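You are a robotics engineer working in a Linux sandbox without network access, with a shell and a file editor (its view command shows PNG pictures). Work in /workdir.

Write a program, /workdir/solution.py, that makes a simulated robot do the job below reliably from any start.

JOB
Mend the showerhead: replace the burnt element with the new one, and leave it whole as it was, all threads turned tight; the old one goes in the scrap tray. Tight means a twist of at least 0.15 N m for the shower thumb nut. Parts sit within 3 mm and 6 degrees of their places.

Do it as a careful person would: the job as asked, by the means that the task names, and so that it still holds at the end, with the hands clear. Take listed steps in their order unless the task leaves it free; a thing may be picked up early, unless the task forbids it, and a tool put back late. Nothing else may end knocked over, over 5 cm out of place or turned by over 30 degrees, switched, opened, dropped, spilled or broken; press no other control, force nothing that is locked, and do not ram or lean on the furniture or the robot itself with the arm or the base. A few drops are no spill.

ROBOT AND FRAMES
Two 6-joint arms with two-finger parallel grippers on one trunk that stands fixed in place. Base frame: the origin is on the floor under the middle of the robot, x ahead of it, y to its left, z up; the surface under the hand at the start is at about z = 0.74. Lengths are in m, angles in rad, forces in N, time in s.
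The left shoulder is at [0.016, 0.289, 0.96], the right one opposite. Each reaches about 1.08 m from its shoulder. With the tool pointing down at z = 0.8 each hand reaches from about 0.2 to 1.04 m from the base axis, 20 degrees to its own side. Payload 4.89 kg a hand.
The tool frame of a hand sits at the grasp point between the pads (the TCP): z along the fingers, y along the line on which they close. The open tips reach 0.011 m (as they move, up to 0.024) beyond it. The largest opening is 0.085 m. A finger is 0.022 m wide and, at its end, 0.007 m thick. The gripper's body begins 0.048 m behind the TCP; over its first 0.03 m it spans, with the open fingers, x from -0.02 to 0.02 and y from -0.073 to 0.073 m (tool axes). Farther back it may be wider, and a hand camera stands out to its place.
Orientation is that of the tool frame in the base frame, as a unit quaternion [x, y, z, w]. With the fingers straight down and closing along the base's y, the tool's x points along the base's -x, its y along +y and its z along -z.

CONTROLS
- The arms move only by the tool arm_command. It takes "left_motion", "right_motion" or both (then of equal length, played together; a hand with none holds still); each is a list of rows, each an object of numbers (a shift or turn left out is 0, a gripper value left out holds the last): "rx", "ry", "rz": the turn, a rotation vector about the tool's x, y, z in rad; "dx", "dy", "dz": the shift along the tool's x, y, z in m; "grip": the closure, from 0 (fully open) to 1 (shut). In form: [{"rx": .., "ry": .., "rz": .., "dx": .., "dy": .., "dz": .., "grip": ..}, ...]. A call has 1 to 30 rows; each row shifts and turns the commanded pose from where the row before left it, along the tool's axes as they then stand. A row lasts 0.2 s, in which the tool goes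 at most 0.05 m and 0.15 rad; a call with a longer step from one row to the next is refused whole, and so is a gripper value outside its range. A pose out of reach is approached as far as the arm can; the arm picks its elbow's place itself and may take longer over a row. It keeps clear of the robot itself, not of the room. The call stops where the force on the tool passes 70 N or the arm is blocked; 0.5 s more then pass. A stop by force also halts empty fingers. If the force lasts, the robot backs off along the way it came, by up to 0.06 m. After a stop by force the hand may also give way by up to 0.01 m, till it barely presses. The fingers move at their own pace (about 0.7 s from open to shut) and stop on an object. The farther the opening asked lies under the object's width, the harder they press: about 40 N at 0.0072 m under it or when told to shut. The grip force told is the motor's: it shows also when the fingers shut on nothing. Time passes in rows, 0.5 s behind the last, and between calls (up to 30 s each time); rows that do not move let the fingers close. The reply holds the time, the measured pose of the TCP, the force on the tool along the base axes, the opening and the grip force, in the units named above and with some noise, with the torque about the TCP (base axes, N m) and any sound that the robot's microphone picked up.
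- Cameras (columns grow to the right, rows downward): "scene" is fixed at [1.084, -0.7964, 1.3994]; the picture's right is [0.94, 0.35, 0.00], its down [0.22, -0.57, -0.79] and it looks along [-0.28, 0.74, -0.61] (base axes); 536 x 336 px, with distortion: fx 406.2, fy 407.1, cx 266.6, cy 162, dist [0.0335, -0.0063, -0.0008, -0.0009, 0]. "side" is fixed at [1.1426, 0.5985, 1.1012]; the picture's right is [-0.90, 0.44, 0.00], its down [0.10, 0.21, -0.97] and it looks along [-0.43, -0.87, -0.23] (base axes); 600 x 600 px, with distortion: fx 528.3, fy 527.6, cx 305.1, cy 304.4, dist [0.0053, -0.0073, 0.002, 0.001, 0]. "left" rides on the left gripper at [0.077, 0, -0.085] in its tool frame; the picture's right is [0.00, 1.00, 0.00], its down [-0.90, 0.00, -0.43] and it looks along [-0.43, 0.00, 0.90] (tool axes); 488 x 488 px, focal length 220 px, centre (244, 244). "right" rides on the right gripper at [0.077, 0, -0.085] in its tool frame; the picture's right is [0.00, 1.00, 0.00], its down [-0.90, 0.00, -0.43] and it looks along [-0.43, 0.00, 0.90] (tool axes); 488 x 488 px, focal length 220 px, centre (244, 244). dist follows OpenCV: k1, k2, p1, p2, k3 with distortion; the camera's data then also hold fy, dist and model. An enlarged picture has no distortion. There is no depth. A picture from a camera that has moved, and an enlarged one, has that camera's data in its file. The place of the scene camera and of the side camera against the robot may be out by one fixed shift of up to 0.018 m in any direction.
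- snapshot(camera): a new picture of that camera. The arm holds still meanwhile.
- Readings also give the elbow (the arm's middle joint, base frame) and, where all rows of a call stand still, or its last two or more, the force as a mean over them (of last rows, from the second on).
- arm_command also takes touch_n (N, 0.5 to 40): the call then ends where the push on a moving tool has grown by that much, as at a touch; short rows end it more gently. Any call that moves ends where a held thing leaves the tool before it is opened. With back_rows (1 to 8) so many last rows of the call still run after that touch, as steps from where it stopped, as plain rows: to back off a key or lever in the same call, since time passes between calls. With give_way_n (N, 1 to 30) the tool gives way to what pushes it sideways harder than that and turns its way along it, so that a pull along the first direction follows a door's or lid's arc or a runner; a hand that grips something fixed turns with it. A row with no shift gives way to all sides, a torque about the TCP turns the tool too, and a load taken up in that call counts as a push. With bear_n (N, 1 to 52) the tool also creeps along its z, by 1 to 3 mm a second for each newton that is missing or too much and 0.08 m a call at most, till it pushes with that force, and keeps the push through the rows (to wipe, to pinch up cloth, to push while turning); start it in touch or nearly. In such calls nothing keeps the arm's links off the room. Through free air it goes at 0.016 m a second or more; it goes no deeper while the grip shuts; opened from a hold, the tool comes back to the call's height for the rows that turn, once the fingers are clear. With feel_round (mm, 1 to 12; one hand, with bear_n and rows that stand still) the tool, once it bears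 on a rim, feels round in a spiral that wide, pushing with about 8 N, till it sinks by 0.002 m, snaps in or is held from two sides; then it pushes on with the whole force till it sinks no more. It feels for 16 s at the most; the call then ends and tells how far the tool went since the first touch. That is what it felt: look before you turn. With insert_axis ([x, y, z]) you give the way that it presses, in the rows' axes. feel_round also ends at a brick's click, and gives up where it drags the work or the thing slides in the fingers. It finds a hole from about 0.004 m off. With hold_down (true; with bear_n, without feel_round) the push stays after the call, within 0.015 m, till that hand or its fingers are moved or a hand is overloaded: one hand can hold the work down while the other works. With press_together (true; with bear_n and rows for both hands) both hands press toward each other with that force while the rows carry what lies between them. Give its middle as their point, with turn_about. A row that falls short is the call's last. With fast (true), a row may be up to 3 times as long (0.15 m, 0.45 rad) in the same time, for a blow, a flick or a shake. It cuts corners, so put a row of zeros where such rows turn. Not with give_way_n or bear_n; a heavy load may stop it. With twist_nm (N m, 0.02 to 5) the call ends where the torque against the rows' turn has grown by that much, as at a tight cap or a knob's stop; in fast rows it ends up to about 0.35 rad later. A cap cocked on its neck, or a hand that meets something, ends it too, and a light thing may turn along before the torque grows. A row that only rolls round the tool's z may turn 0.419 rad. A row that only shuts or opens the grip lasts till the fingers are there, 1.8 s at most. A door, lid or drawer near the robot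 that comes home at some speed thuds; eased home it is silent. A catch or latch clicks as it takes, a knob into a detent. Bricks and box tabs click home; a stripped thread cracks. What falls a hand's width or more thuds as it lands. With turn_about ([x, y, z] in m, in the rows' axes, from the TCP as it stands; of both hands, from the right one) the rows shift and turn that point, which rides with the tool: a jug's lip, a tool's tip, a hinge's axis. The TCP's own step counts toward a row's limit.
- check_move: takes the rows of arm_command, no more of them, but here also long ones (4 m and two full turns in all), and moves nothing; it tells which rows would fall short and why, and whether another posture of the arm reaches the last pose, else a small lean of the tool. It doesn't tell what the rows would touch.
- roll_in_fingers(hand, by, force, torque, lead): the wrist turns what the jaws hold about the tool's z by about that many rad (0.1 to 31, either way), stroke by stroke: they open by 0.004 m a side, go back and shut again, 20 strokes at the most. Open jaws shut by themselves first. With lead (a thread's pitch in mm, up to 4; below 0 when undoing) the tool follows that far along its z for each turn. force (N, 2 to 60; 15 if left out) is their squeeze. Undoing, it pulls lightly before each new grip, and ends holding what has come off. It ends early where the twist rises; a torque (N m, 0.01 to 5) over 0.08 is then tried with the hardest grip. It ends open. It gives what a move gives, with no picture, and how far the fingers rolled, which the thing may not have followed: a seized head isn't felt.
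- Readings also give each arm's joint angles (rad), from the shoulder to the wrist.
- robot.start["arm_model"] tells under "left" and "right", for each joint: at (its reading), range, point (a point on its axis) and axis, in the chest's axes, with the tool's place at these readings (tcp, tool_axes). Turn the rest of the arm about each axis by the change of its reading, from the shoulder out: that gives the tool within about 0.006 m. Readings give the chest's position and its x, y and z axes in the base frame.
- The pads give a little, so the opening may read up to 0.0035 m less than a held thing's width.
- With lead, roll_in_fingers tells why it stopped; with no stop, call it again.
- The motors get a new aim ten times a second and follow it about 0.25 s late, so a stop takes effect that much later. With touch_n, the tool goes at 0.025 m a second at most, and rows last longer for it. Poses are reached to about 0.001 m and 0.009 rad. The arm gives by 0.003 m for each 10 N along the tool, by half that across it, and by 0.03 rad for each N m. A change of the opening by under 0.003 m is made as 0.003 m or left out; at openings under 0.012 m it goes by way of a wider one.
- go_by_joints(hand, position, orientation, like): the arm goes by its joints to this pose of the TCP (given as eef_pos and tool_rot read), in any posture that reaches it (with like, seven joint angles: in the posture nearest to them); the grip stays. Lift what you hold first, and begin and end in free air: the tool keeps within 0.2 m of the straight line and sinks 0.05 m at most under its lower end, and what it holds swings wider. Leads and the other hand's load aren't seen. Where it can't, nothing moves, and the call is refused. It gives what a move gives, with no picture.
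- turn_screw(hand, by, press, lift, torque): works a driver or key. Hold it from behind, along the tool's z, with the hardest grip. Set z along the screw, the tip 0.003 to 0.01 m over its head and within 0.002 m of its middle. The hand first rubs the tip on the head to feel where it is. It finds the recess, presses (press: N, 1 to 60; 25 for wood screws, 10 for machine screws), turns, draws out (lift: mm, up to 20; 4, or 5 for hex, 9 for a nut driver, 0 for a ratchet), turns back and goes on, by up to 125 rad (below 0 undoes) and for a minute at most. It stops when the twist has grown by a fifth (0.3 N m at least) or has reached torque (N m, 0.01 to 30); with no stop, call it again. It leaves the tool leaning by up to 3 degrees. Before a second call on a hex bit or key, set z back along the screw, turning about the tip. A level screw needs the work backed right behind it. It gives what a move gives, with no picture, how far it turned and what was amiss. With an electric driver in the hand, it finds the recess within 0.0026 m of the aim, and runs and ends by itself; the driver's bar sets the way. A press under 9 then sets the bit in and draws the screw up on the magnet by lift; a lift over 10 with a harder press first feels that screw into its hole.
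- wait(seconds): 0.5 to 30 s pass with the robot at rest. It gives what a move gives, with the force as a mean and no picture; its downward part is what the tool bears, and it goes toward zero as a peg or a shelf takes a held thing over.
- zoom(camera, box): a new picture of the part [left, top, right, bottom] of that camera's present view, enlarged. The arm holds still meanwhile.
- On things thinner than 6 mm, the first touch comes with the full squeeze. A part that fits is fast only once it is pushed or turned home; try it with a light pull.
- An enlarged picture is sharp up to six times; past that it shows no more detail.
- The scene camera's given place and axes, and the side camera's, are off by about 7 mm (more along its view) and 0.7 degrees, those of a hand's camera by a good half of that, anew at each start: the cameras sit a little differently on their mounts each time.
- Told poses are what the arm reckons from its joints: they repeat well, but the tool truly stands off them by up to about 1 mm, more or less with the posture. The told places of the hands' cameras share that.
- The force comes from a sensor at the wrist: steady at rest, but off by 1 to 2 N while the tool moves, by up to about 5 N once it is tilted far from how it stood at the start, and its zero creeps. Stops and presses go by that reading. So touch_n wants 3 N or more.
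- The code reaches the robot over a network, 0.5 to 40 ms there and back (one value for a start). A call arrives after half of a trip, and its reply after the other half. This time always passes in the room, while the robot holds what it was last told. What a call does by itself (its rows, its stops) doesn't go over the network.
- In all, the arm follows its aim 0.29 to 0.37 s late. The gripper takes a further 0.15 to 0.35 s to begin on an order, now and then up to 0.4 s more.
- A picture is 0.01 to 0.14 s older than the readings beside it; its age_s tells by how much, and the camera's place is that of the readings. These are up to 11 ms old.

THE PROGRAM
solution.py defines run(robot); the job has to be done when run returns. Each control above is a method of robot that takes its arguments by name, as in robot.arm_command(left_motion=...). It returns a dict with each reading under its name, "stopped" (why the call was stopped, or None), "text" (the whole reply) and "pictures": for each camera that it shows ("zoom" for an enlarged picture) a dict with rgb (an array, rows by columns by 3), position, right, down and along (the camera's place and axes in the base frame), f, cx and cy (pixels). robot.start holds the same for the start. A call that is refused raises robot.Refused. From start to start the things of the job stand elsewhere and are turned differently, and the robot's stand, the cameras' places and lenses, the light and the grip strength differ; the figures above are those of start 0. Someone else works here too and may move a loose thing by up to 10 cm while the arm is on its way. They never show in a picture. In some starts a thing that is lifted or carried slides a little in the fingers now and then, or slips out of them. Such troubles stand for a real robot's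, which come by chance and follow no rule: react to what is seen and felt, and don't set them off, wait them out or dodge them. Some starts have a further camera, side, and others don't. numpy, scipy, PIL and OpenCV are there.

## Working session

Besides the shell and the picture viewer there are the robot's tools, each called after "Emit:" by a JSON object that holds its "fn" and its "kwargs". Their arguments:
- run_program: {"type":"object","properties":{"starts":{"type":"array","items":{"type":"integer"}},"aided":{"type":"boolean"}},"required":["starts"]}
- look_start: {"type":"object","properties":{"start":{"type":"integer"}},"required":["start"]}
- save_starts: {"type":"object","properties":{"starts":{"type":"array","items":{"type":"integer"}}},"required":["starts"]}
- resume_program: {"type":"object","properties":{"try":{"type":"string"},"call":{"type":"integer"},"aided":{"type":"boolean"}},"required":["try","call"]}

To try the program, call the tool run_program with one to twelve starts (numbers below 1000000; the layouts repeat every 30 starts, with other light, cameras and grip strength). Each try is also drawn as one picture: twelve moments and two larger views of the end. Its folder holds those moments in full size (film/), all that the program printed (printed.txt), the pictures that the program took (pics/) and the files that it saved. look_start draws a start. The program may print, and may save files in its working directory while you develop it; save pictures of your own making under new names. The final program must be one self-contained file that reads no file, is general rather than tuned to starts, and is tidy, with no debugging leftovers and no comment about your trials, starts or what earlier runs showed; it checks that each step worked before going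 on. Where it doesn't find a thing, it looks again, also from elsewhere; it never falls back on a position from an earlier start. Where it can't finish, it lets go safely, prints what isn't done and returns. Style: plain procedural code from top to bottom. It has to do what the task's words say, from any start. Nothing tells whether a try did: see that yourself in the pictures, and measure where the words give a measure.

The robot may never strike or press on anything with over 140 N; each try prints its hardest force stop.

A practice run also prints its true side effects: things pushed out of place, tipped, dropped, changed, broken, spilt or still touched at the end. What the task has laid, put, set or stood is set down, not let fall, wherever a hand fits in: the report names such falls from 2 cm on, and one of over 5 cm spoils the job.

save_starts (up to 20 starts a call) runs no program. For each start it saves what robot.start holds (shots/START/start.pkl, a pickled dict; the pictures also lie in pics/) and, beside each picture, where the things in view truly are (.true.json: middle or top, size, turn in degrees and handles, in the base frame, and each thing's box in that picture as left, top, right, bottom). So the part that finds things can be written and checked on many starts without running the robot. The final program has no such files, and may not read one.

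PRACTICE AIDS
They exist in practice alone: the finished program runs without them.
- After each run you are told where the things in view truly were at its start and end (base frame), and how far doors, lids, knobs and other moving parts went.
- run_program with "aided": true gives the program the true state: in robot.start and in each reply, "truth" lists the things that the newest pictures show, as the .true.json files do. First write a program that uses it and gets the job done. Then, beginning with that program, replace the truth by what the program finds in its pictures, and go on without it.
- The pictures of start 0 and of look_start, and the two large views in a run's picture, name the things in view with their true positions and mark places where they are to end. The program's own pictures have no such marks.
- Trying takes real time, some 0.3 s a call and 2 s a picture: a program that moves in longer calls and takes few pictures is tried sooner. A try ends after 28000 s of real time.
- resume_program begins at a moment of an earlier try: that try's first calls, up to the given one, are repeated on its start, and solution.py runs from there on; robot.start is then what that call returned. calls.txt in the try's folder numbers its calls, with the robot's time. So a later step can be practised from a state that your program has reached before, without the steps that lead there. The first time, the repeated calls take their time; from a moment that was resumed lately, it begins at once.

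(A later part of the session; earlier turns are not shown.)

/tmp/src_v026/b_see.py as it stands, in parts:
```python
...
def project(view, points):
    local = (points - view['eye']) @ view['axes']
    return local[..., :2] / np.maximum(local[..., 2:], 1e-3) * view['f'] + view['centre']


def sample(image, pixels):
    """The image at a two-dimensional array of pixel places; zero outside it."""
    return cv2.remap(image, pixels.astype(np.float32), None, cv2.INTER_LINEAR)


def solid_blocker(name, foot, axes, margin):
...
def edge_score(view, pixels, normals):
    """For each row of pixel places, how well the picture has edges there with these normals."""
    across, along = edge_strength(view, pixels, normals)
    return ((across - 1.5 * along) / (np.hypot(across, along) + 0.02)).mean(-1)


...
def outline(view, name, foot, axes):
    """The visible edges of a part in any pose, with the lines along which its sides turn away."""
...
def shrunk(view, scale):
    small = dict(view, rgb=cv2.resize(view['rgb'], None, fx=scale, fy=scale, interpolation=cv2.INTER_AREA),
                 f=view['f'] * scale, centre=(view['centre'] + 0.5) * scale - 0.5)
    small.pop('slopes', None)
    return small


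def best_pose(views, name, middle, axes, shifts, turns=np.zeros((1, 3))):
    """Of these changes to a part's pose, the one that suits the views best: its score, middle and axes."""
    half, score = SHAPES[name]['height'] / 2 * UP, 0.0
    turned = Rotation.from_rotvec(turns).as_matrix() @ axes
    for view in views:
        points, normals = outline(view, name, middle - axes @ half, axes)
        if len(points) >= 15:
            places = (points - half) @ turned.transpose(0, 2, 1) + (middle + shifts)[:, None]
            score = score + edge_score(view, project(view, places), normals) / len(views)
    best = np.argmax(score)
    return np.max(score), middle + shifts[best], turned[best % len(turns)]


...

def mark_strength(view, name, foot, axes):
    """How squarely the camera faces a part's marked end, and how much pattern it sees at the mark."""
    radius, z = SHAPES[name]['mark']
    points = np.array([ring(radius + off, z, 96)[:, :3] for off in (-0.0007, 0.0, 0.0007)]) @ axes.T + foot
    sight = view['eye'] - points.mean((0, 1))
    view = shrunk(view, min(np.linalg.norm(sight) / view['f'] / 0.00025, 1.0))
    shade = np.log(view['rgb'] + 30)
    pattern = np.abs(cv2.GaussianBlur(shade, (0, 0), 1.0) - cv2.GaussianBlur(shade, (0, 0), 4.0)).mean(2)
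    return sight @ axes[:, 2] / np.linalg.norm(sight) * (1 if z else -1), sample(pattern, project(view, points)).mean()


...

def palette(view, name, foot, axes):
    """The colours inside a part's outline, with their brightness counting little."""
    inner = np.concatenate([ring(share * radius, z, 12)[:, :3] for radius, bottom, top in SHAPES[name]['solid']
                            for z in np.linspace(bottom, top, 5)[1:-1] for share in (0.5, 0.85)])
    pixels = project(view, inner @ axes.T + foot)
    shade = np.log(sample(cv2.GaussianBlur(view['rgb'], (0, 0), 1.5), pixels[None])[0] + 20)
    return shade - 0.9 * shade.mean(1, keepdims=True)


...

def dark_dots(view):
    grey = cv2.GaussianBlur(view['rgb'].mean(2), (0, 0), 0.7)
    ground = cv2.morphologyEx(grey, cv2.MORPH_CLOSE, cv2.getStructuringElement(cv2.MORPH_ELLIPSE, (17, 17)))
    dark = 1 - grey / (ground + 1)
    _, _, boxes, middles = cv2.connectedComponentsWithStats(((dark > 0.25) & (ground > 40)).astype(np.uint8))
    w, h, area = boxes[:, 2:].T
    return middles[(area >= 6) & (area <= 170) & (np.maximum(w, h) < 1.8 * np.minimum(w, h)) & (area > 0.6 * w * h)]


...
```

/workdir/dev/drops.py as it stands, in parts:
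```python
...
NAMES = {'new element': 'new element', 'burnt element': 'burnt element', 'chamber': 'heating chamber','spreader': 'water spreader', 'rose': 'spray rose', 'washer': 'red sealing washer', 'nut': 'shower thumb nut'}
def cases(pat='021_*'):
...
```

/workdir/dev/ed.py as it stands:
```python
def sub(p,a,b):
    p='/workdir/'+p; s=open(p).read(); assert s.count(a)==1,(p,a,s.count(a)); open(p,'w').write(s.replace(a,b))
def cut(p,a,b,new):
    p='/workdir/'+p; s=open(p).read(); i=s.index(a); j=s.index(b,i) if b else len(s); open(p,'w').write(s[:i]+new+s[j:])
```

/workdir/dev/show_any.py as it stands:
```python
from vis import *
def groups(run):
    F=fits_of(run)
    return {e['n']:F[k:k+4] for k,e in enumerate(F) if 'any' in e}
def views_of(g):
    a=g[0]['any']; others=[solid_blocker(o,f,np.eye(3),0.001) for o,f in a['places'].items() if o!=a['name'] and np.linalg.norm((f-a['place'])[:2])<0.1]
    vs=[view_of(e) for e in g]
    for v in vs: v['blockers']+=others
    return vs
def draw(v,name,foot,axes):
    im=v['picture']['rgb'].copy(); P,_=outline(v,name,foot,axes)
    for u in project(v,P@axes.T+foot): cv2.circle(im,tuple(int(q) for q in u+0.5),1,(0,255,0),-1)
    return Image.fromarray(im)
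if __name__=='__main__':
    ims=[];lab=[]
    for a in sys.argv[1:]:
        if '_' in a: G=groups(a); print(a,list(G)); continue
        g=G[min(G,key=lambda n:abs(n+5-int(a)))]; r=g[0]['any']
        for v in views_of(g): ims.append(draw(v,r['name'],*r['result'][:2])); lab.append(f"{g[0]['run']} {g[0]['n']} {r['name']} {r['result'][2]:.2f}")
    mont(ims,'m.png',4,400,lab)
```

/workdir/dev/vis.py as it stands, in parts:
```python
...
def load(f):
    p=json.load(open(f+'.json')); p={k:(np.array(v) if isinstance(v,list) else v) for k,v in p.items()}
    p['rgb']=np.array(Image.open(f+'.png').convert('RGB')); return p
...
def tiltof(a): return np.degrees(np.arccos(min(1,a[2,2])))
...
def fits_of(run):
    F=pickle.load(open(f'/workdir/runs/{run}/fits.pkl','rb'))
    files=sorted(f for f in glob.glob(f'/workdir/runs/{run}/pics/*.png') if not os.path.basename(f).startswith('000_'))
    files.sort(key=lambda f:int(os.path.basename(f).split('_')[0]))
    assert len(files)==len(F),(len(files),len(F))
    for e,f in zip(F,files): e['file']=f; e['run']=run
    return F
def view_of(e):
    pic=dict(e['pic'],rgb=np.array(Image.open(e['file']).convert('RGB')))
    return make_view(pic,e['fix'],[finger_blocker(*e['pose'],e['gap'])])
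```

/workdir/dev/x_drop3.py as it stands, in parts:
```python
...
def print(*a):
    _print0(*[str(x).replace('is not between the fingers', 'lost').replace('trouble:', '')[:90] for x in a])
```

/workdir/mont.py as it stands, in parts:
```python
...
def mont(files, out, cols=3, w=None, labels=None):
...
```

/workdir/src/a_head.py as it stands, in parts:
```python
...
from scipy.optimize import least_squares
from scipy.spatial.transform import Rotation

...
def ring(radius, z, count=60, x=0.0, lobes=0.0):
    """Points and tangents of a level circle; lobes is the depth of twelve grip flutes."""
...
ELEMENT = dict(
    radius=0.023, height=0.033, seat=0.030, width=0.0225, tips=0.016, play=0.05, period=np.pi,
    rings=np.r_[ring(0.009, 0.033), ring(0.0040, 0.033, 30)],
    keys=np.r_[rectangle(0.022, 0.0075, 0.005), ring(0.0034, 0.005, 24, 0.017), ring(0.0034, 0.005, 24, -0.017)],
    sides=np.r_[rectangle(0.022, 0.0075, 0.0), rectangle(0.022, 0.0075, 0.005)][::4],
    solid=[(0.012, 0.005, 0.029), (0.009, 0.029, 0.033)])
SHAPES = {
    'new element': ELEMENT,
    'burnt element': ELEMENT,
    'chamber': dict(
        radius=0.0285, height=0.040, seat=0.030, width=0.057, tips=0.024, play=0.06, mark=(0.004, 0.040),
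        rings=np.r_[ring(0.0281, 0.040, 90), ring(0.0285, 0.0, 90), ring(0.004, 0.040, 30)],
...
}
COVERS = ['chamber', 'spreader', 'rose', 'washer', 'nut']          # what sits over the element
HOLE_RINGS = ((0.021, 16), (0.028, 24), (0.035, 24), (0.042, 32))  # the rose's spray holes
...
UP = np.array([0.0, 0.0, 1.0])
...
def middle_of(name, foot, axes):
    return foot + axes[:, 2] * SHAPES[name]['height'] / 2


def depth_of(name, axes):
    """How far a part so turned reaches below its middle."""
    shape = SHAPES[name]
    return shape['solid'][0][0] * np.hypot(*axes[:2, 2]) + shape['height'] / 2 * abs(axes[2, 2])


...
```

View /workdir/m.png

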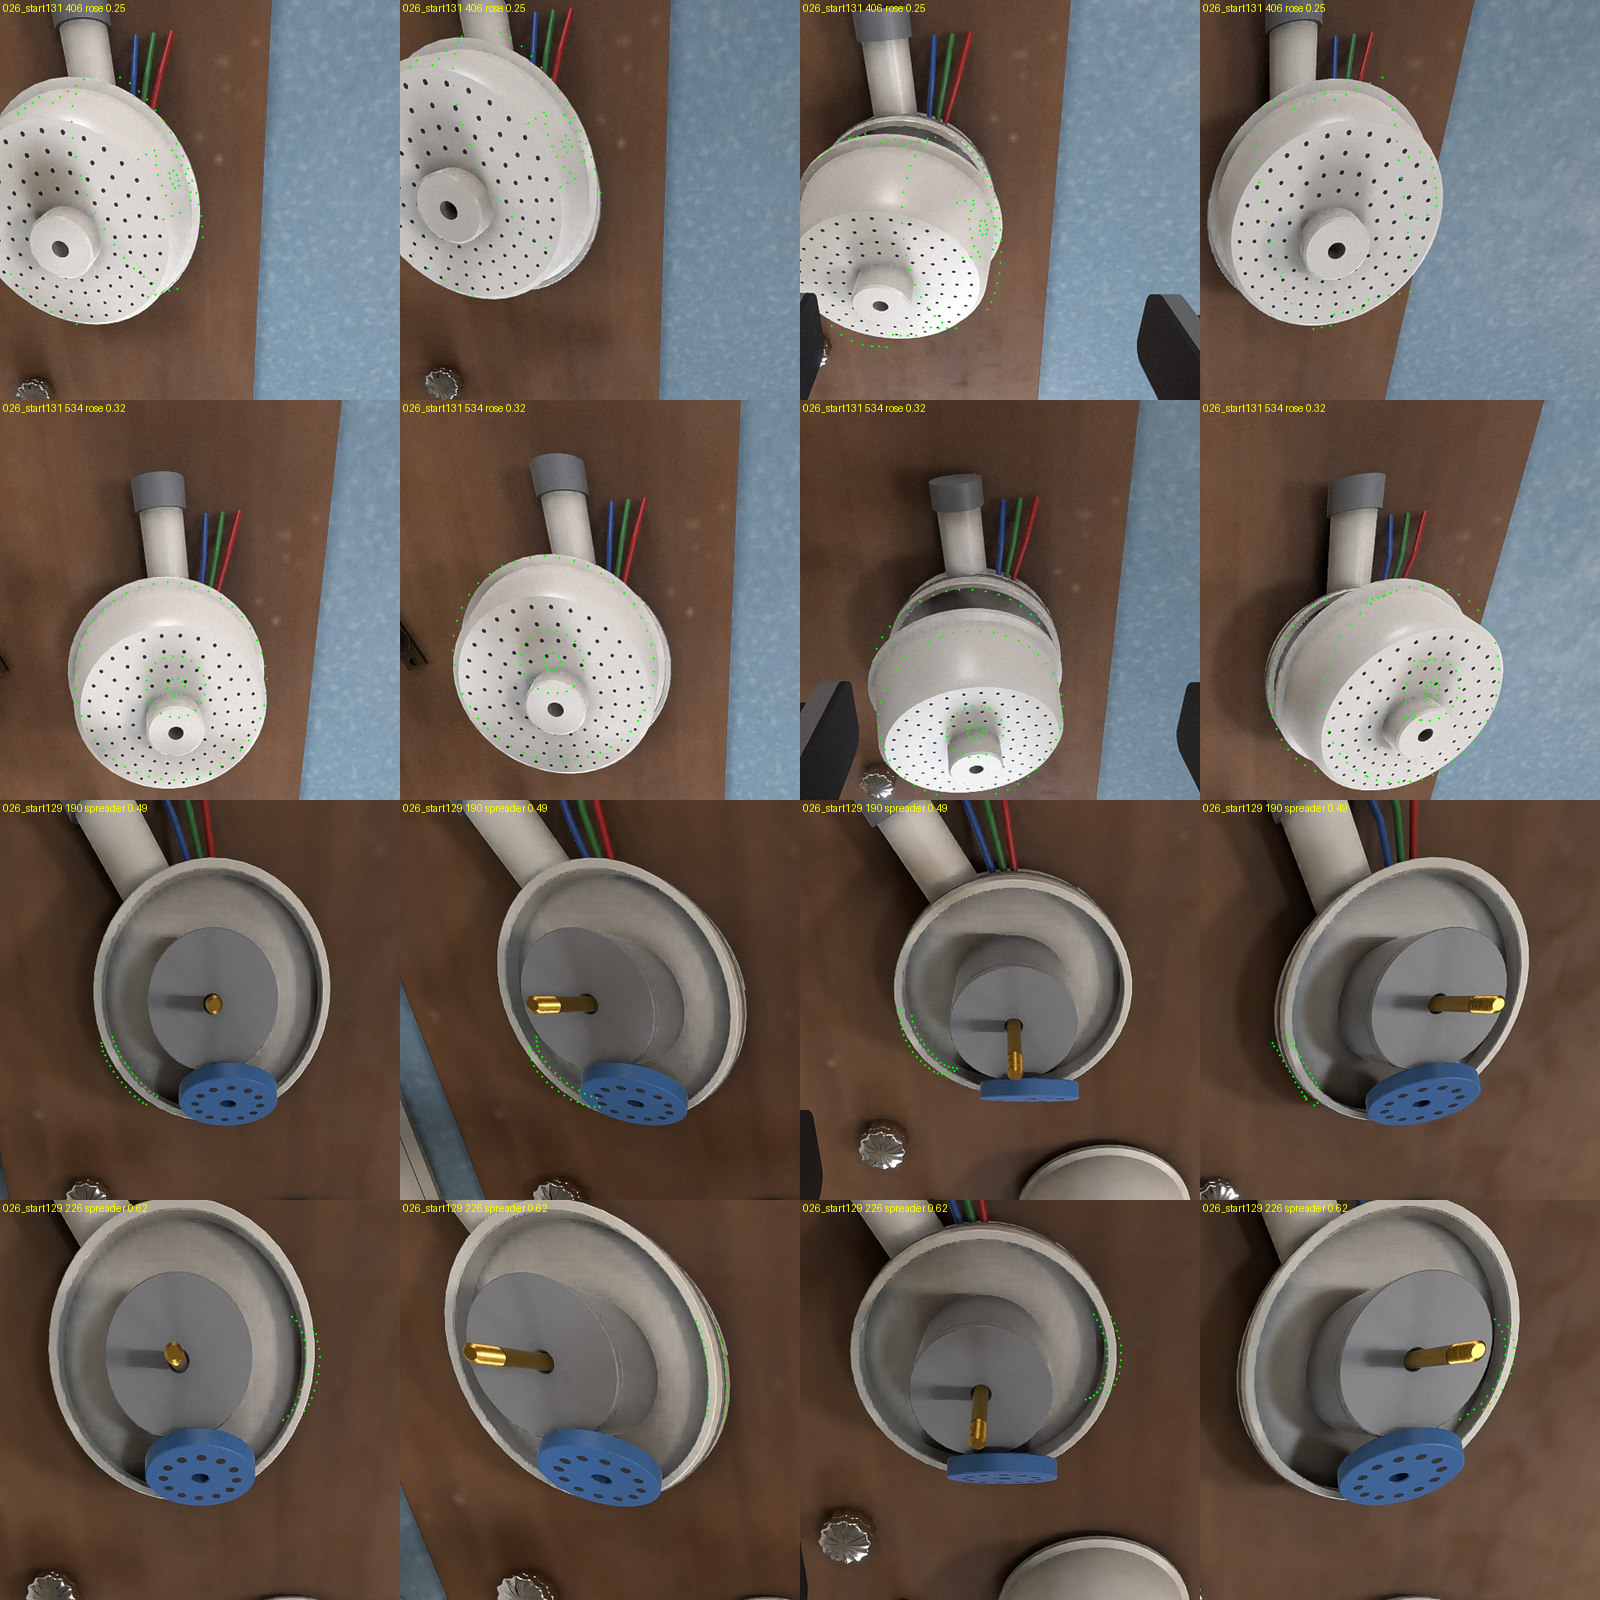

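```bash
cd /workdir; cat dev/t_any.py dev/drops.py dev/t_like4.py; ls runs | sed 's/_start.*//' | uniq -c | tail -9
```

```text
from drops import *
from multiprocessing import Pool
C=[c for c in cases() if c['sides']]
if len(sys.argv)>1: C=[c for c in C if any(a in c['name'] for a in sys.argv[1:])]
def work(c):
    V=[view_of(e) for e in [c['above']]+c['sides']]; v=V[0]; t=c['t']; name=c['name']; t0=time.time()
    mid=v['eye']+v['axes']@np.r_[(np.array([244,244])-v['centre'])/v['f'],1]
    ray=mid-v['eye']; place=v['eye']+ray*(c['above']['level']-v['eye'][2])/ray[2]
    f=fit_anyhow(V,name,place,0.02); m=f[0]+f[1][:,2]*SHAPES[name]['height']/2
    return f,f"{c['id'][5:]} {name[:6]} q{f[2]:.2f} tilt {tiltof(f[1]):.0f}/{t['tilt']} err {((m-t['centre'])*1e3).round(0)} t{time.time()-t0:.0f}"
if __name__=='__main__':
    R=Pool(2).map(work,C,1); ims=[]
    for c,(f,txt) in zip(C,R):
        print(txt); v=view_of(c['sides'][0]); im=v['picture']['rgb'].copy()
        P,_=outline(v,c['name'],*f[:2])
        for u in project(v,P@f[1].T+f[0]): cv2.circle(im,tuple(int(q) for q in u+.5),2,(0,255,0),-1)
        ims.append(Image.fromarray(im[40:450,40:450]).resize((200,200)))
    mont(ims,'m.png',8,0,[c['id'] for c in C]); pickle.dump({c['id']:r[0] for c,r in zip(C,R)},open('/tmp/any.pkl','wb'))
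from vis import *
NAMES = {'new element': 'new element', 'burnt element': 'burnt element', 'chamber': 'heating chamber','spreader': 'water spreader', 'rose': 'spray rose', 'washer': 'red sealing washer', 'nut': 'shower thumb nut'}
def cases(pat='021_*'):
    out=[]
    for d in sorted(glob.glob('/workdir/runs/'+pat)):
        F=fits_of(os.path.basename(d))
        for i,e in enumerate(F):
            if e.get('tag',('',))[0]=='above':
                sides=[]
                for s in F[i+1:i+4]:
                    if s.get('tag',('',))[0]!='side': break
                    sides.append(s)
                name=e['tag'][1]
                out.append(dict(name=name,above=e,sides=sides,survey=F[i-1],first=next(f for f in F if f['control']=='snapshot'),t=F[i-1]['truth'][NAMES[name]],id=f"{e['run'][4:]}:{e['n']}"))
    return out
from vis import *
R=[j for j in pickle.load(open('/tmp/false.pkl','rb'))+pickle.load(open('/tmp/false2.pkl','rb')) if j['ref']]
NAMES = {'new element': 'new element', 'burnt element': 'burnt element', 'chamber': 'heating chamber','spreader': 'water spreader', 'rose': 'spray rose', 'washer': 'red sealing washer', 'nut': 'shower thumb nut'}
def raw(view,name,foot,axes):
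    inner = np.concatenate([ring(share * radius, z, 12)[:, :3] for radius, bottom, top in SHAPES[name]['solid'] for z in np.linspace(bottom, top, 5)[1:-1] for share in (0.5, 0.85)])
    return sample(cv2.GaussianBlur(view['rgb'], (0, 0), 1.5), project(view, inner @ axes.T + foot)[None])[0]
for j in R:
    j['R']=raw(view_of(j['ref'][0]),j['name'],*j['ref'][1]); j['P']=np.concatenate([raw(view_of(e),j['name'],*j['fit'][:2]) for e in j['E']])
    t=j['E'][0]['truth'].get(NAMES[j['name']]); j['ok']=bool(t) and np.linalg.norm(middle_of(j['name'],*j['fit'][:2])-t['centre'])<.006
print(len(R),sum(j['ok'] for j in R))
for off in (20,8):
  for w in (.8,.9,.95,1):
    for d in (.05,.06,.08,.1):
        def pal(x): s=np.log(x+off); return s-w*s.mean(1,keepdims=True)
        L=[]
        for j in R:
            near=np.linalg.norm(pal(j['P'])[:,None]-pal(j['R']),axis=2)<d; L.append(min(near.any(0).mean(),near.any(1).mean()))
        L=np.array(L); ok=np.array([j['ok'] for j in R]); q=np.array([j['fit'][2] for j in R])
        print(off,w,d,'true low',np.sort(L[ok])[:5].round(2),'false high',' '.join('%s/%s:%.2f(q%.2f)'%(R[i]['name'][:3],R[i].get('there','')[:3],L[i],q[i]) for i in np.argsort(-L*(~ok)*(q>.2))[:5]))
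      8 019
     12 020
     12 021
      4 022
      6 023
      6 024
     12 025
     12 026
      2 027
```

```bash
cd /workdir; export PYTHONPATH=$PYTHONPATH:/workdir:/workdir/dev; cat > dev/mk_bench.py <<'E'
from drops import *
def ref_of(F,upto,name):
    best=None
    for e in F:
        if e['n']>upto and best: break
        for f in e['fits']:
            if f['name']==name and f['result'][2]>SHAPES[name].get('sure',.42) and f['slack'][2]<1e-3:
                t=e['truth'].get(NAMES[name])
                if t and np.linalg.norm(middle_of(name,*f['result'][:2])-t['centre'])<.004: best=(e,f['result'][:2])
    return best
B=[]
for c in cases():
    if not c['sides']: continue
    F=fits_of(c['above']['run']); v=view_of(c['above'])
    mid=v['eye']+v['axes']@np.r_[(np.array([244,244])-v['centre'])/v['f'],1]
    ray=mid-v['eye']; place=v['eye']+ray*(c['above']['level']-v['eye'][2])/ray[2]
    body=c['survey']['truth'].get('showerhead body')
    B.append(dict(id='021'+c['id'][5:],name=c['name'],E=[c['above']]+c['sides'],place=place,span=.02,places={},t=c['t'],ref=ref_of(F,c['above']['n'],c['name'])))
for d in sorted(glob.glob('/workdir/runs/02[2-9]_*')+glob.glob('/workdir/runs/03*')):
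    if not os.path.exists(d+'/fits.pkl'): continue
    F=fits_of(os.path.basename(d))
    for k,e in enumerate(F):
        if 'any' not in e: continue
        a=e['any']; t=None
        for g in F[k:k+4]+F[max(k-1,0):k]: t=t or g['truth'].get(NAMES[a['name']])
        B.append(dict(id=f"{e['run'][:4]}{e['run'][9:]}:{e['n']}",name=a['name'],E=F[k:k+4],place=a['place'],span=a['span'],places=a['places'],t=t,ref=ref_of(F,e['n'],a['name'])))
for b in B:
    if b['t']:
        eye=view_of(b['E'][0])['eye']; c=np.array(b['t']['centre']); p=eye+(c-eye)*(b['place'][2]-eye[2])/(c[2]-eye[2])
        b['off']=np.abs(p-b['place'])[:2].max()
    else: b['off']=9
    b['there']=b['off']<b['span']+.002
pickle.dump(B,open('/tmp/bench.pkl','wb'))
import collections
print(len(B),collections.Counter((b['name'],bool(b['there']),bool(b['ref'])) for b in B))
print([(b['id'],b['name'][:5],round(b['off'],3)) for b in B if not b['there'] and b['off']<.09])
E
python3 dev/mk_bench.py
```

```text
554 Counter({('washer', False, True): 372, ('washer', True, True): 66, ('burnt element', False, True): 26, ('burnt element', True, True): 22, ('new element', False, True): 16, ('nut', True, True): 10, ('chamber', True, True): 10, ('spreader', False, True): 10, ('chamber', False, True): 7, ('spreader', True, True): 6, ('rose', True, True): 5, ('rose', False, True): 3, ('new element', True, True): 1})
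[('022_2:283', 'new e', np.float64(0.029)), ('022_2:388', 'new e', np.float64(0.03)), ('022_2:493', 'new e', np.float64(0.029)), ('022_2:598', 'new e', np.float64(0.031)), ('024_12:529', 'washe', np.float64(0.072)), ('024_12:725', 'washe', np.float64(0.071)), ('024_12:918', 'washe', np.float64(0.072)), ('024_12:1126', 'washe', np.float64(0.069)), ('024_12:1331', 'washe', np.float64(0.071)), ('024_12:1539', 'washe', np.float64(0.072)), ('024_12:1735', 'washe', np.float64(0.072)), ('024_12:1943', 'washe', np.float64(0.071)), ('024_12:1983', 'washe', np.float64(0.09)), ('024_12:2151', 'washe', np.float64(0.069)), ('024_12:2359', 'washe', np.float64(0.071)), ('024_41:518', 'washe', np.float64(0.063)), ('024_41:726', 'washe', np.float64(0.06)), ('024_41:818', 'washe', np.float64(0.09)), ('024_41:934', 'washe', np.float64(0.064)), ('024_41:1142', 'washe', np.float64(0.064)), ('024_41:1350', 'washe', np.float64(0.061)), ('024_41:1442', 'washe', np.float64(0.09)), ('024_41:1558', 'washe', np.float64(0.062)), ('024_41:1769', 'washe', np.float64(0.06)), ('024_41:1861', 'washe', np.float64(0.09)), ('024_41:1980', 'washe', np.float64(0.059)), ('024_41:2072', 'washe', np.float64(0.09)), ('024_41:2188', 'washe', np.float64(0.06)), ('024_41:2280', 'washe', np.float64(0.089)), ('024_41:2399', 'washe', np.float64(0.06)), ('024_41:2607', 'washe', np.float64(0.06)), ('024_6:541', 'washe', np.float64(0.064)), ('024_6:645', 'washe', np.float64(0.087)), ('024_6:764', 'washe', np.float64(0.063)), ('024_6:868', 'washe', np.float64(0.087)), ('024_6:987', 'washe', np.float64(0.063)), ('024_6:1091', 'washe', np.float64(0.087)), ('024_6:1210', 'washe', np.float64(0.063)), ('024_6:1314', 'washe', np.float64(0.087)), ('024_6:1433', 'washe', np.float64(0.065)), ('024_6:1537', 'washe', np.float64(0.088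)), ('024_6:1656', 'washe', np.float64(0.065)), ('024_6:1760', 'washe', np.float64(0.088)), ('024_6:1876', 'washe', np.float64(0.066)), ('024_6:1980', 'washe', np.float64(0.088)), ('024_6:2099', 'washe', np.float64(0.065)), ('024_6:2203', 'washe', np.float64(0.081)), ('024_6:2322', 'washe', np.float64(0.065)), ('024_6:2426', 'washe', np.float64(0.087)), ('024_6:2545', 'washe', np.float64(0.063)), ('024_6:2649', 'washe', np.float64(0.088)), ('024_6:2768', 'washe', np.float64(0.063)), ('024_6:2872', 'washe', np.float64(0.087)), ('024_8:564', 'washe', np.float64(0.065)), ('024_8:616', 'washe', np.float64(0.085)), ('026_125:869', 'burnt', np.float64(0.05)), ('026_125:921', 'burnt', np.float64(0.04)), ('026_125:949', 'burnt', np.float64(0.049)), ('026_125:1023', 'burnt', np.float64(0.039)), ('026_125:1047', 'burnt', np.float64(0.049)), ('026_125:1087', 'burnt', np.float64(0.04)), ('026_125:1127', 'burnt', np.float64(0.05)), ('026_129:190', 'sprea', np.float64(0.052)), ('026_129:312', 'sprea', np.float64(0.052)), ('026_131:534', 'rose', np.float64(0.076))]
```

```bash
cd /workdir; export PYTHONPATH=$PYTHONPATH:/workdir:/workdir/dev; python3 - <<'E'
from ed import *
sub('src/a_head.py',"from scipy.spatial.transform","from scipy.spatial import KDTree\nfrom scipy.spatial.transform")
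cut('src/b_see.py','def palette(view','def dark_dots','')
cut('src/b_see.py','def best_pose(','def mark_strength','''def tints(view):
    """A picture's colours, with their brightness counting little."""
    shade = np.log(cv2.GaussianBlur(view['rgb'], (0, 0), 1.5) + 20)
    return shade - 0.9 * shade.mean(2, keepdims=True)


def palette(view, name, foot, axes):
    """The colours inside a part's outline."""
    return sample(tints(view), project(view, CORES[name] @ axes.T + foot)[None])[0]


def alike(colours, others):
    """Which of these colours are among the others."""
    return KDTree(others).query(colours, distance_upper_bound=0.08)[0] < 0.08


def best_pose(views, name, middle, axes, shifts, turns=np.zeros((1, 3))):
    """Of these changes to a part's pose, the one whose edges and colours suit best: its score, middle and axes."""
    half, score = SHAPES[name]['height'] / 2 * UP, 0.0
    turned = Rotation.from_rotvec(turns).as_matrix() @ axes

    def pixels_of(view, points):
        return project(view, (points - half) @ turned.transpose(0, 2, 1) + (middle + shifts)[:, None])

    for view in views:
        points, normals = outline(view, name, middle - axes @ half, axes)
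        if len(points) >= 15:
            colour = sample(view['alike'], pixels_of(view, CORES[name][::5])).mean(-1)
            score = score + COMBINE(edge_score(view, pixels_of(view, points), normals), colour) / len(views)
    best = np.argmax(score)
    return np.max(score), middle + shifts[best], turned[best % len(turns)]


def fit_anyhow(views, name, place, span, colours):
    """Foot, axes and score of a part of these colours that lies in any way at a place, or on something there.

    The first view, from above, gives guesses; the others tell their heights and choose among them."""
    shape, eye = SHAPES[name], views[0]['eye']
    pixel = shape['radius'] / 24
    views = [shrunk(view, min(np.linalg.norm(view['eye'] - place - 0.03 * UP) / view['f'] / pixel, 1.0)) for view in views]
    for view in views:
        view['alike'] = cv2.blur(alike(tints(view), colours).astype(np.float32), (3, 3))
    steps = np.arange(-span, span, 2 * pixel)
    level_shifts = np.stack(np.meshgrid(steps, steps, [0.0]), -1).reshape(-1, 3)
    guesses = []
    for tilt in np.arange(0, 1.6, np.pi / 16):
        count = 32 if shape is ELEMENT else int(32 * np.sin(tilt)) + 1
        for heading in np.linspace(0, 2 * np.pi, count, endpoint=False):
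            axes = Rotation.from_euler('ZX', [heading, tilt]).as_matrix()
            for lift in (0.0, 0.04, 0.08):
                middle = place + (eye - place) * (lift + depth_of(name, axes)) / (eye - place)[2]
                _, middle, _ = best_pose(views[:1], name, middle, axes, level_shifts)
                rises = np.arange(-0.02 if lift else -0.01, 0.03, 3 * pixel)[:, None]
                guesses.append(best_pose(views, name, middle, axes, rises * (eye - middle) / (eye - middle)[2]))
    chance = np.random.default_rng(0)
    for count, size in ((24, 1.5), (16, 1.5), (12, 1.0), (8, 0.7), (4, 0.5), (4, 0.3), (2, 0.2)):
        shifts, turns = chance.normal(0, size, (2, 500, 3)) * (np.arange(500) > 0)[:, None]
        guesses = [best_pose(views, name, middle, axes, shifts * pixel * [1, 1, 2], turns * 0.06)
                   for _, middle, axes in sorted(guesses, key=lambda guess: -guess[0])[:count]]
    score, middle, axes = max(guesses, key=lambda guess: guess[0])
    return middle - axes[:, 2] * shape['height'] / 2, axes, score


''')
sub('src/a_head.py',"COVERS = [","""CORES = {name: np.concatenate([ring(share * radius, z, 12)[:, :3] for radius, bottom, top in shape['solid']
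                               for z in np.linspace(bottom, top, 5)[1:-1] for share in (0.5, 0.85)])
         for name, shape in SHAPES.items()}                        # points inside each part
COVERS = [""")
E
cat > dev/t_bench.py <<'E'
from show_any import *
import show_any, vis
from multiprocessing import Pool
B=pickle.load(open('/tmp/bench.pkl','rb'))
rng=np.random.default_rng(0)
def pick(name,there,k):
    L=[b for b in B if b['name']==name and b['there']==there]
    return [L[i] for i in sorted(rng.permutation(len(L))[:k])]
C=[]
for n in ('nut','washer','rose','spreader','chamber','burnt element','new element'): C+=pick(n,True,10 if n=='washer' else 99)
for n in ('washer','rose','spreader','chamber','burnt element','new element'): C+=pick(n,False,99 if n=='burnt element' else 6)
def views(b):
    others=[solid_blocker(o,f,np.eye(3),0.001) for o,f in b['places'].items() if o!=b['name'] and np.linalg.norm((f-b['place'])[:2])<0.1]
    vs=[view_of(e) for e in b['E']]
    for v in vs: v['blockers']+=others
    return vs
def work(b):
    V=views(b); name=b['name']; t0=time.process_time(); ref=palette(view_of(b['ref'][0]),name,*b['ref'][1])
    f=fit_anyhow(V,name,b['place'],b['span'],ref); col=np.concatenate([palette(v,name,*f[:2]) for v in V])
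    like=alike(col,ref).mean(),alike(ref,col).mean()
    err=(middle_of(name,*f[:2])-b['t']['centre'])*1e3 if b['t'] else np.ones(3)*999
    return dict(id=b['id'],name=name,there=b['there'],fit=f,like=like,err=err,tilt=tiltof(f[1]),true=b['t'] and b['t']['tilt'],t=time.process_time()-t0)
def line(r): return f"{r['id']:13} {r['name'][:5]} {'+' if r['there'] else '-'} q{r['fit'][2]:.2f} L{r['like'][0]:.2f}/{r['like'][1]:.2f} tilt {r['tilt']:.0f}/{r['true']} err {np.linalg.norm(r['err']):.0f} t{r['t']:.0f}"
if __name__=='__main__':
    tag=sys.argv[1]; vis.__dict__['COMBINE']=eval('lambda e,c: '+sys.argv[2]) if len(sys.argv)>2 and sys.argv[2] else None
    if len(sys.argv)>3: C=[b for b in C if any(a in b['name']+b['id'] for a in sys.argv[3:])]
    R=Pool(2).map(work,C,1); pickle.dump(R,open(f'/tmp/res_{tag}.pkl','wb'))
    good=[r for r in R if np.linalg.norm(r['err'])<3]
    print('good',len(good),'of there',sum(r['there'] for r in R),'mean t',np.mean([r['t'] for r in R]))
    print('lowest good'); [print('  ',line(r)) for r in sorted(good,key=lambda r:r['fit'][2])[:6]]
    print('missed'); [print('  ',line(r)) for r in R if r['there'] and np.linalg.norm(r['err'])>=3]
    print('highest false'); [print('  ',line(r)) for r in sorted([r for r in R if not r['there'] and np.linalg.norm(r['err'])>=3],key=lambda r:-r['fit'][2])[:10]]
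E
export OMP_NUM_THREADS=1 OPENBLAS_NUM_THREADS=1; time python3 dev/t_bench.py a "e*(.2+.8*c)"
```

```text
Still running in the background as job /tmp/bash_jobs.1000/b7e03c151c67 (pid 9231).
```

```bash
cat /tmp/bash_jobs.1000/b7e03c151c67/stdout /tmp/bash_jobs.1000/b7e03c151c67/stderr
```

```text
good 44 of there 64 mean t 11.758547778256407
lowest good
   026_125:758   burnt + q0.23 L1.00/1.00 tilt 91/90 err 2 t16
   02165:285     burnt + q0.25 L0.99/0.85 tilt 71/90 err 2 t9
   02161:78      nut + q0.30 L0.95/1.00 tilt 6/180 err 2 t10
   026_123:611   burnt + q0.31 L0.99/0.97 tilt 77/90 err 2 t15
   02177:95      nut + q0.34 L0.97/0.97 tilt 13/180 err 2 t10
   026_122:329   burnt + q0.36 L1.00/0.81 tilt 70/74 err 1 t14
missed
   02163:95      nut + q0.22 L0.94/0.92 tilt 61/90 err 9 t10
   02165:93      nut + q0.40 L0.93/0.90 tilt 89/90 err 3 t10
   02173:75      nut + q0.37 L0.82/0.83 tilt 94/90 err 3 t10
   02174:75      nut + q0.36 L0.90/0.90 tilt 86/90 err 4 t10
   026_127:551   nut + q0.44 L0.86/1.00 tilt 92/90 err 4 t19
   02162:245     burnt + q0.28 L0.99/0.85 tilt 93/90 err 4 t9
   02169:257     burnt + q0.17 L0.80/0.92 tilt 80/110 err 8 t9
   02177:288     burnt + q0.29 L1.00/0.88 tilt 78/90 err 5 t9
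   026_123:684   burnt + q0.12 L0.46/0.77 tilt 81/129 err 60 t16
   026_123:736   burnt + q0.10 L0.60/1.00 tilt 38/129 err 9 t15
   026_123:764   burnt + q0.13 L0.49/0.80 tilt 78/129 err 54 t16
   026_123:853   burnt + q0.11 L0.42/0.76 tilt 80/129 err 61 t15
   026_123:905   burnt + q0.09 L0.60/0.97 tilt 88/129 err 18 t16
   026_123:933   burnt + q0.13 L0.48/0.79 tilt 80/129 err 53 t15
   026_125:612   burnt + q0.24 L0.98/0.99 tilt 95/90 err 5 t16
   026_125:683   burnt + q0.26 L1.00/0.98 tilt 83/90 err 3 t15
   026_125:833   burnt + q0.32 L0.98/0.99 tilt 80/90 err 4 t15
   026_125:845   burnt + q0.32 L0.98/0.97 tilt 79/90 err 4 t16
   026_125:897   burnt + q0.31 L0.98/0.99 tilt 80/90 err 4 t15
   026_125:937   burnt + q0.32 L0.98/0.99 tilt 78/90 err 4 t16
   026_125:1075  burnt + q0.32 L0.98/0.99 tilt 79/90 err 4 t15
   026_125:1115  burnt + q0.31 L0.98/1.00 tilt 79/90 err 4 t16
highest false
   026_139:304   chamb - q0.44 L0.92/0.46 tilt 93/90 err 116 t8
   026_131:534   rose - q0.32 L1.00/1.00 tilt 15/14 err 9 t7
   022_2:506     new e - q0.27 L1.00/0.74 tilt 94/42 err 205 t12
   026_125:949   burnt - q0.26 L0.60/0.74 tilt 96/90 err 44 t21
   026_125:1047  burnt - q0.26 L0.61/0.91 tilt 97/90 err 44 t21
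   026_125:869   burnt - q0.26 L0.65/0.78 tilt 97/90 err 44 t20
   026_129:336   sprea - q0.25 L0.42/0.92 tilt 84/51 err 132 t8
   026_131:406   rose - q0.25 L0.99/1.00 tilt 67/14 err 23 t7
   026_125:1127  burnt - q0.25 L0.60/0.93 tilt 98/90 err 44 t21
   026_129:380   sprea - q0.25 L0.37/0.90 tilt 85/51 err 131 t8

real	11m41.295s
user	22m24.850s
sys	0m36.426s
```

```bash
cd /workdir; export PYTHONPATH=$PYTHONPATH:/workdir:/workdir/dev; cat > dev/show_res.py <<'E'
from t_bench import *
R={r['id']:r for r in pickle.load(open(f'/tmp/res_{sys.argv[1]}.pkl','rb'))}; BB={b['id']:b for b in B}
ims=[];lab=[]
for a in sys.argv[2:]:
    r=R[a]; m=middle_of(r['name'],*r['fit'][:2])
    if BB[a]['there']: m=np.array(BB[a]['t']['centre'])
    for v in views(BB[a]):
        c=project(v,m); h=v['f']*1.7*SHAPES[r['name']]['radius']/np.linalg.norm(m-v['eye'])
        im=Image.fromarray(v['picture']['rgb']).crop((int(c[0]-h),int(c[1]-h),int(c[0]-h)+int(2*h),int(c[1]-h)+int(2*h))).resize((240,240),Image.BICUBIC)
        im=(255*(np.array(im)/255.)**.7).astype(np.uint8); P,_=outline(v,r['name'],*r['fit'][:2])
        for u in project(v,P@r['fit'][1].T+r['fit'][0]): cv2.circle(im,tuple(int(q) for q in (u-(c-h).astype(int)+.5)*240/int(2*h)),1,(0,255,0),-1)
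        ims.append(Image.fromarray(im)); lab.append(f"{a} {r['fit'][2]:.2f}")
mont(ims,'m.png',8,0,lab)
E
python3 dev/show_res.py a 02163:95 026_127:551 02162:245 02169:257 02177:288 026_123:684 026_123:736 026_125:612 026_125:683 026_125:833 026_139:304 022_2:506
```

```text
(no output)
```

View /workdir/m.png

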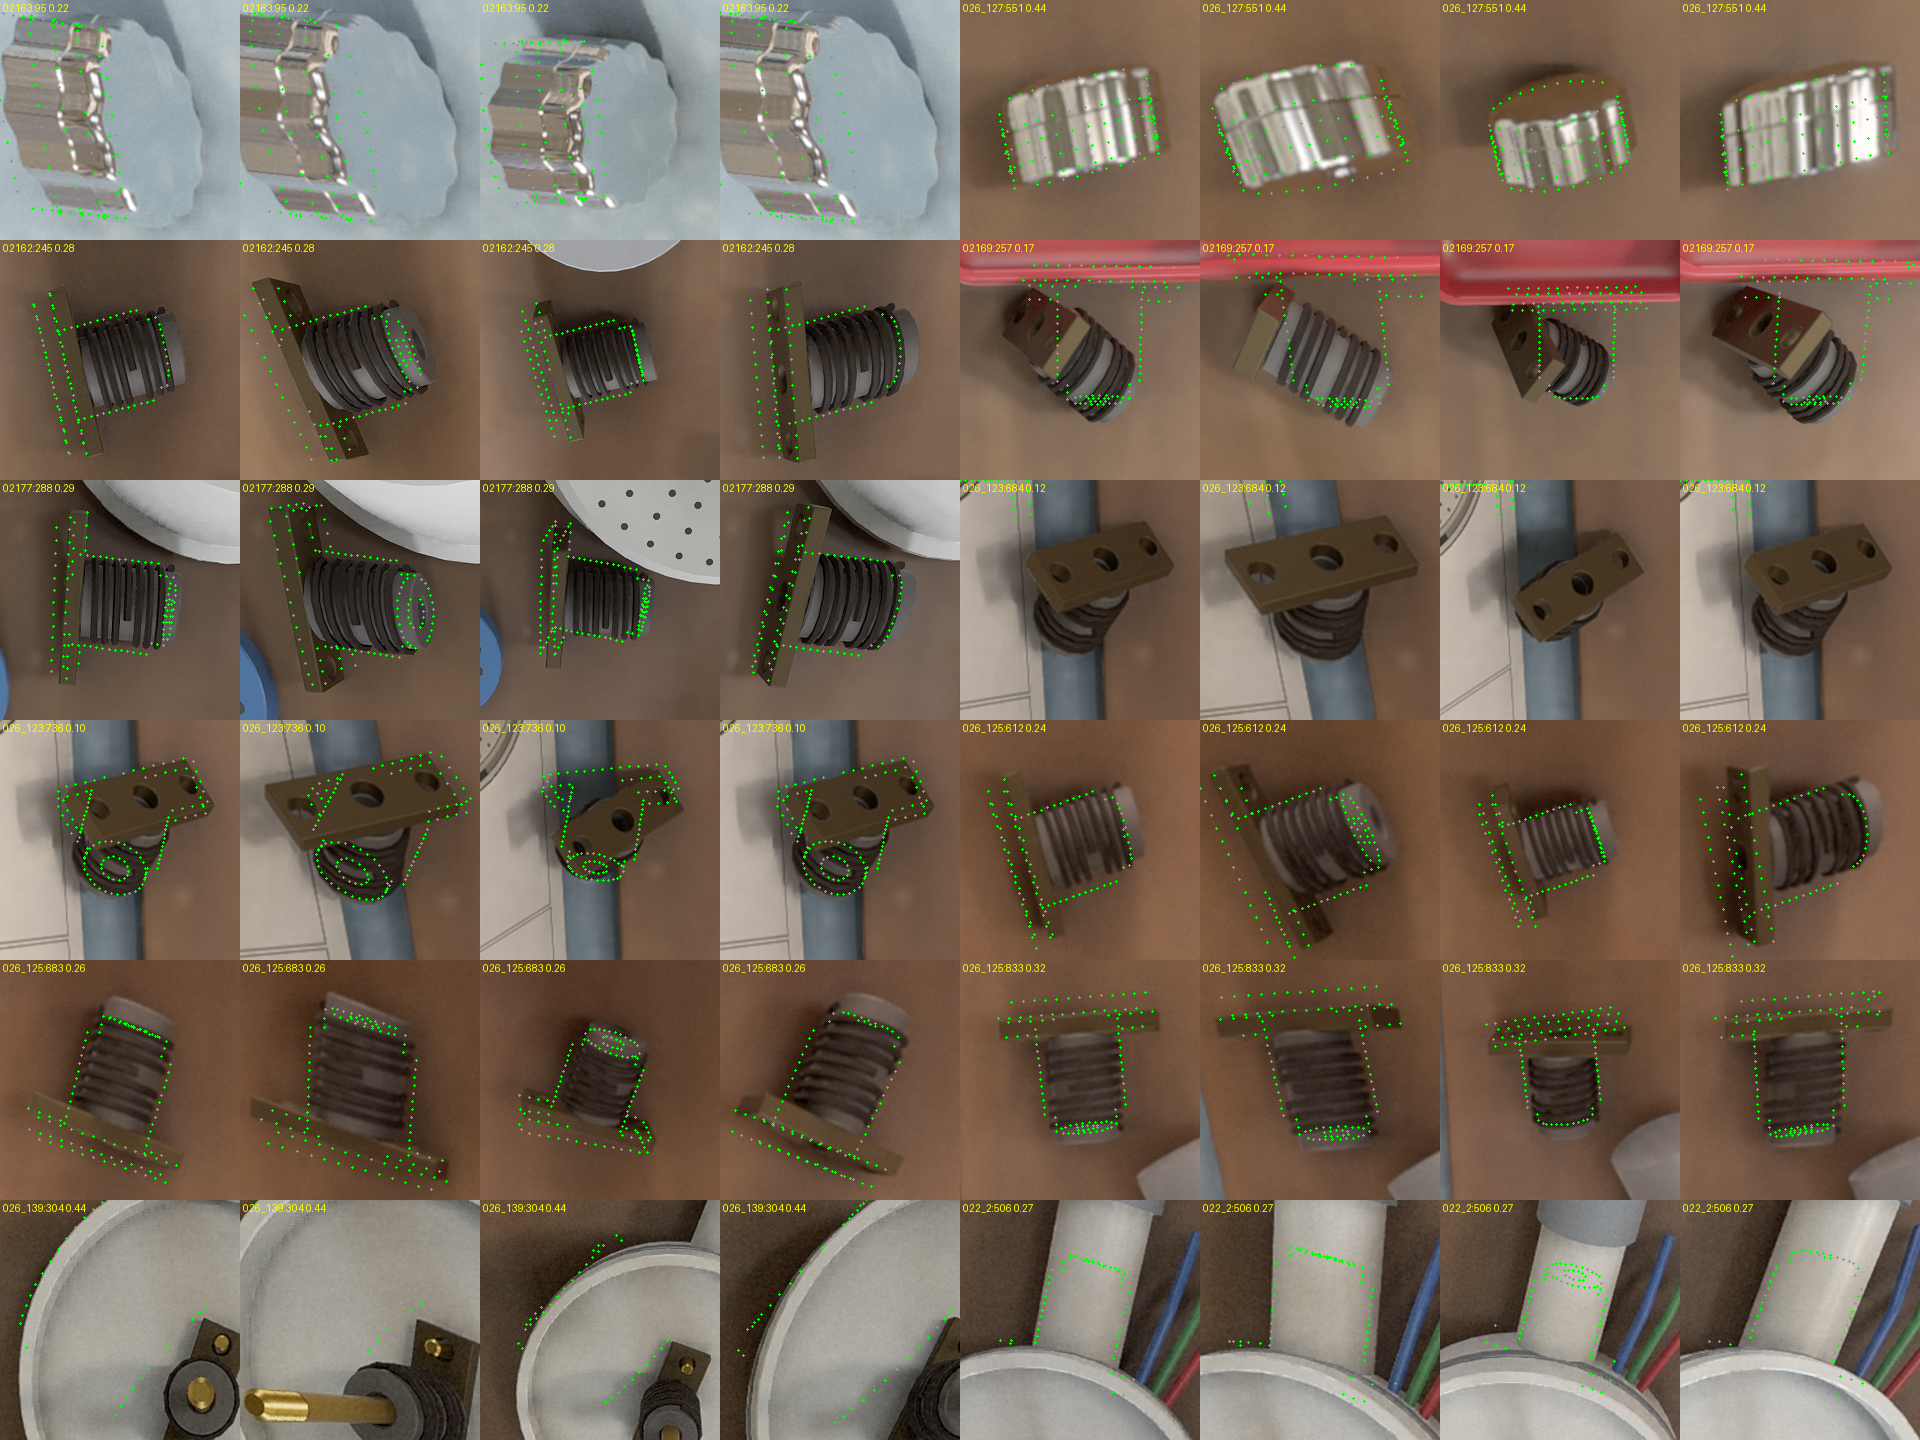

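```bash
cd /workdir; export PYTHONPATH=$PYTHONPATH:/workdir:/workdir/dev; cat > /tmp/a.py <<'E'
from t_bench import *
R=pickle.load(open('/tmp/res_a.pkl','rb')); BB={b['id']:b for b in B}
import collections; D=collections.defaultdict(list)
for r in R:
    n=[len(outline(v,r['name'],*r['fit'][:2])[0]) for v in views(BB[r['id']])]
    D[r['name'],np.linalg.norm(r['err'])<6].append(int(np.mean(n)))
for k in sorted(D): print(k,len(SHAPES[k[0]]['rings'])//2,len(SHAPES[k[0]].get('sides',[])),sorted(D[k]))
b=BB['02177:288']; r=[r for r in R if r['id']==b['id']][0]
ims=[Image.fromarray((255*(v['picture']['rgb']/255.)**.6).astype(np.uint8)).crop((130,130,360,360)).resize((690,690),Image.BICUBIC) for v in views(b)[:3]]
mont(ims,'m.png',3); v=views(b)[0]; print(v['f']/np.linalg.norm(v['eye']-b['t']['centre'])*3/1e3,'px/mm')
E
python3 /tmp/a.py
```

```text
('burnt element', np.False_) 45 73 [24, 31, 43, 45, 95, 97, 98, 98, 98, 98, 99, 100, 100, 100, 100, 101, 101, 101, 101, 102, 102, 102, 102, 103, 103, 103, 105, 105, 105, 105, 105, 105, 122]
('burnt element', np.True_) 45 73 [97, 100, 101, 102, 103, 103, 103, 103, 103, 104, 104, 104, 105, 108, 109]
('chamber', np.False_) 105 0 [30, 69, 72, 74, 76, 80]
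('chamber', np.True_) 105 0 [64, 64, 65, 65, 66, 72, 82, 85, 87, 94]
('new element', np.False_) 45 73 [57, 62, 90, 90, 91, 104]
('new element', np.True_) 45 73 [92]
('nut', np.False_) 60 90 [99]
('nut', np.True_) 60 90 [46, 46, 100, 100, 101, 102, 102, 102, 105]
('rose', np.False_) 120 0 [61, 74, 85]
('rose', np.True_) 120 0 [83, 87, 87, 88, 97]
('spreader', np.False_) 105 0 [55, 55, 55, 56]
('spreader', np.True_) 105 0 [54, 56, 65, 66, 71, 71, 78, 79]
('washer', np.False_) 75 0 [34, 47, 48, 49, 51, 70]
('washer', np.True_) 75 0 [63, 63, 64, 64, 66, 66, 66, 67, 67, 70]
11.369636647029612 px/mm
```

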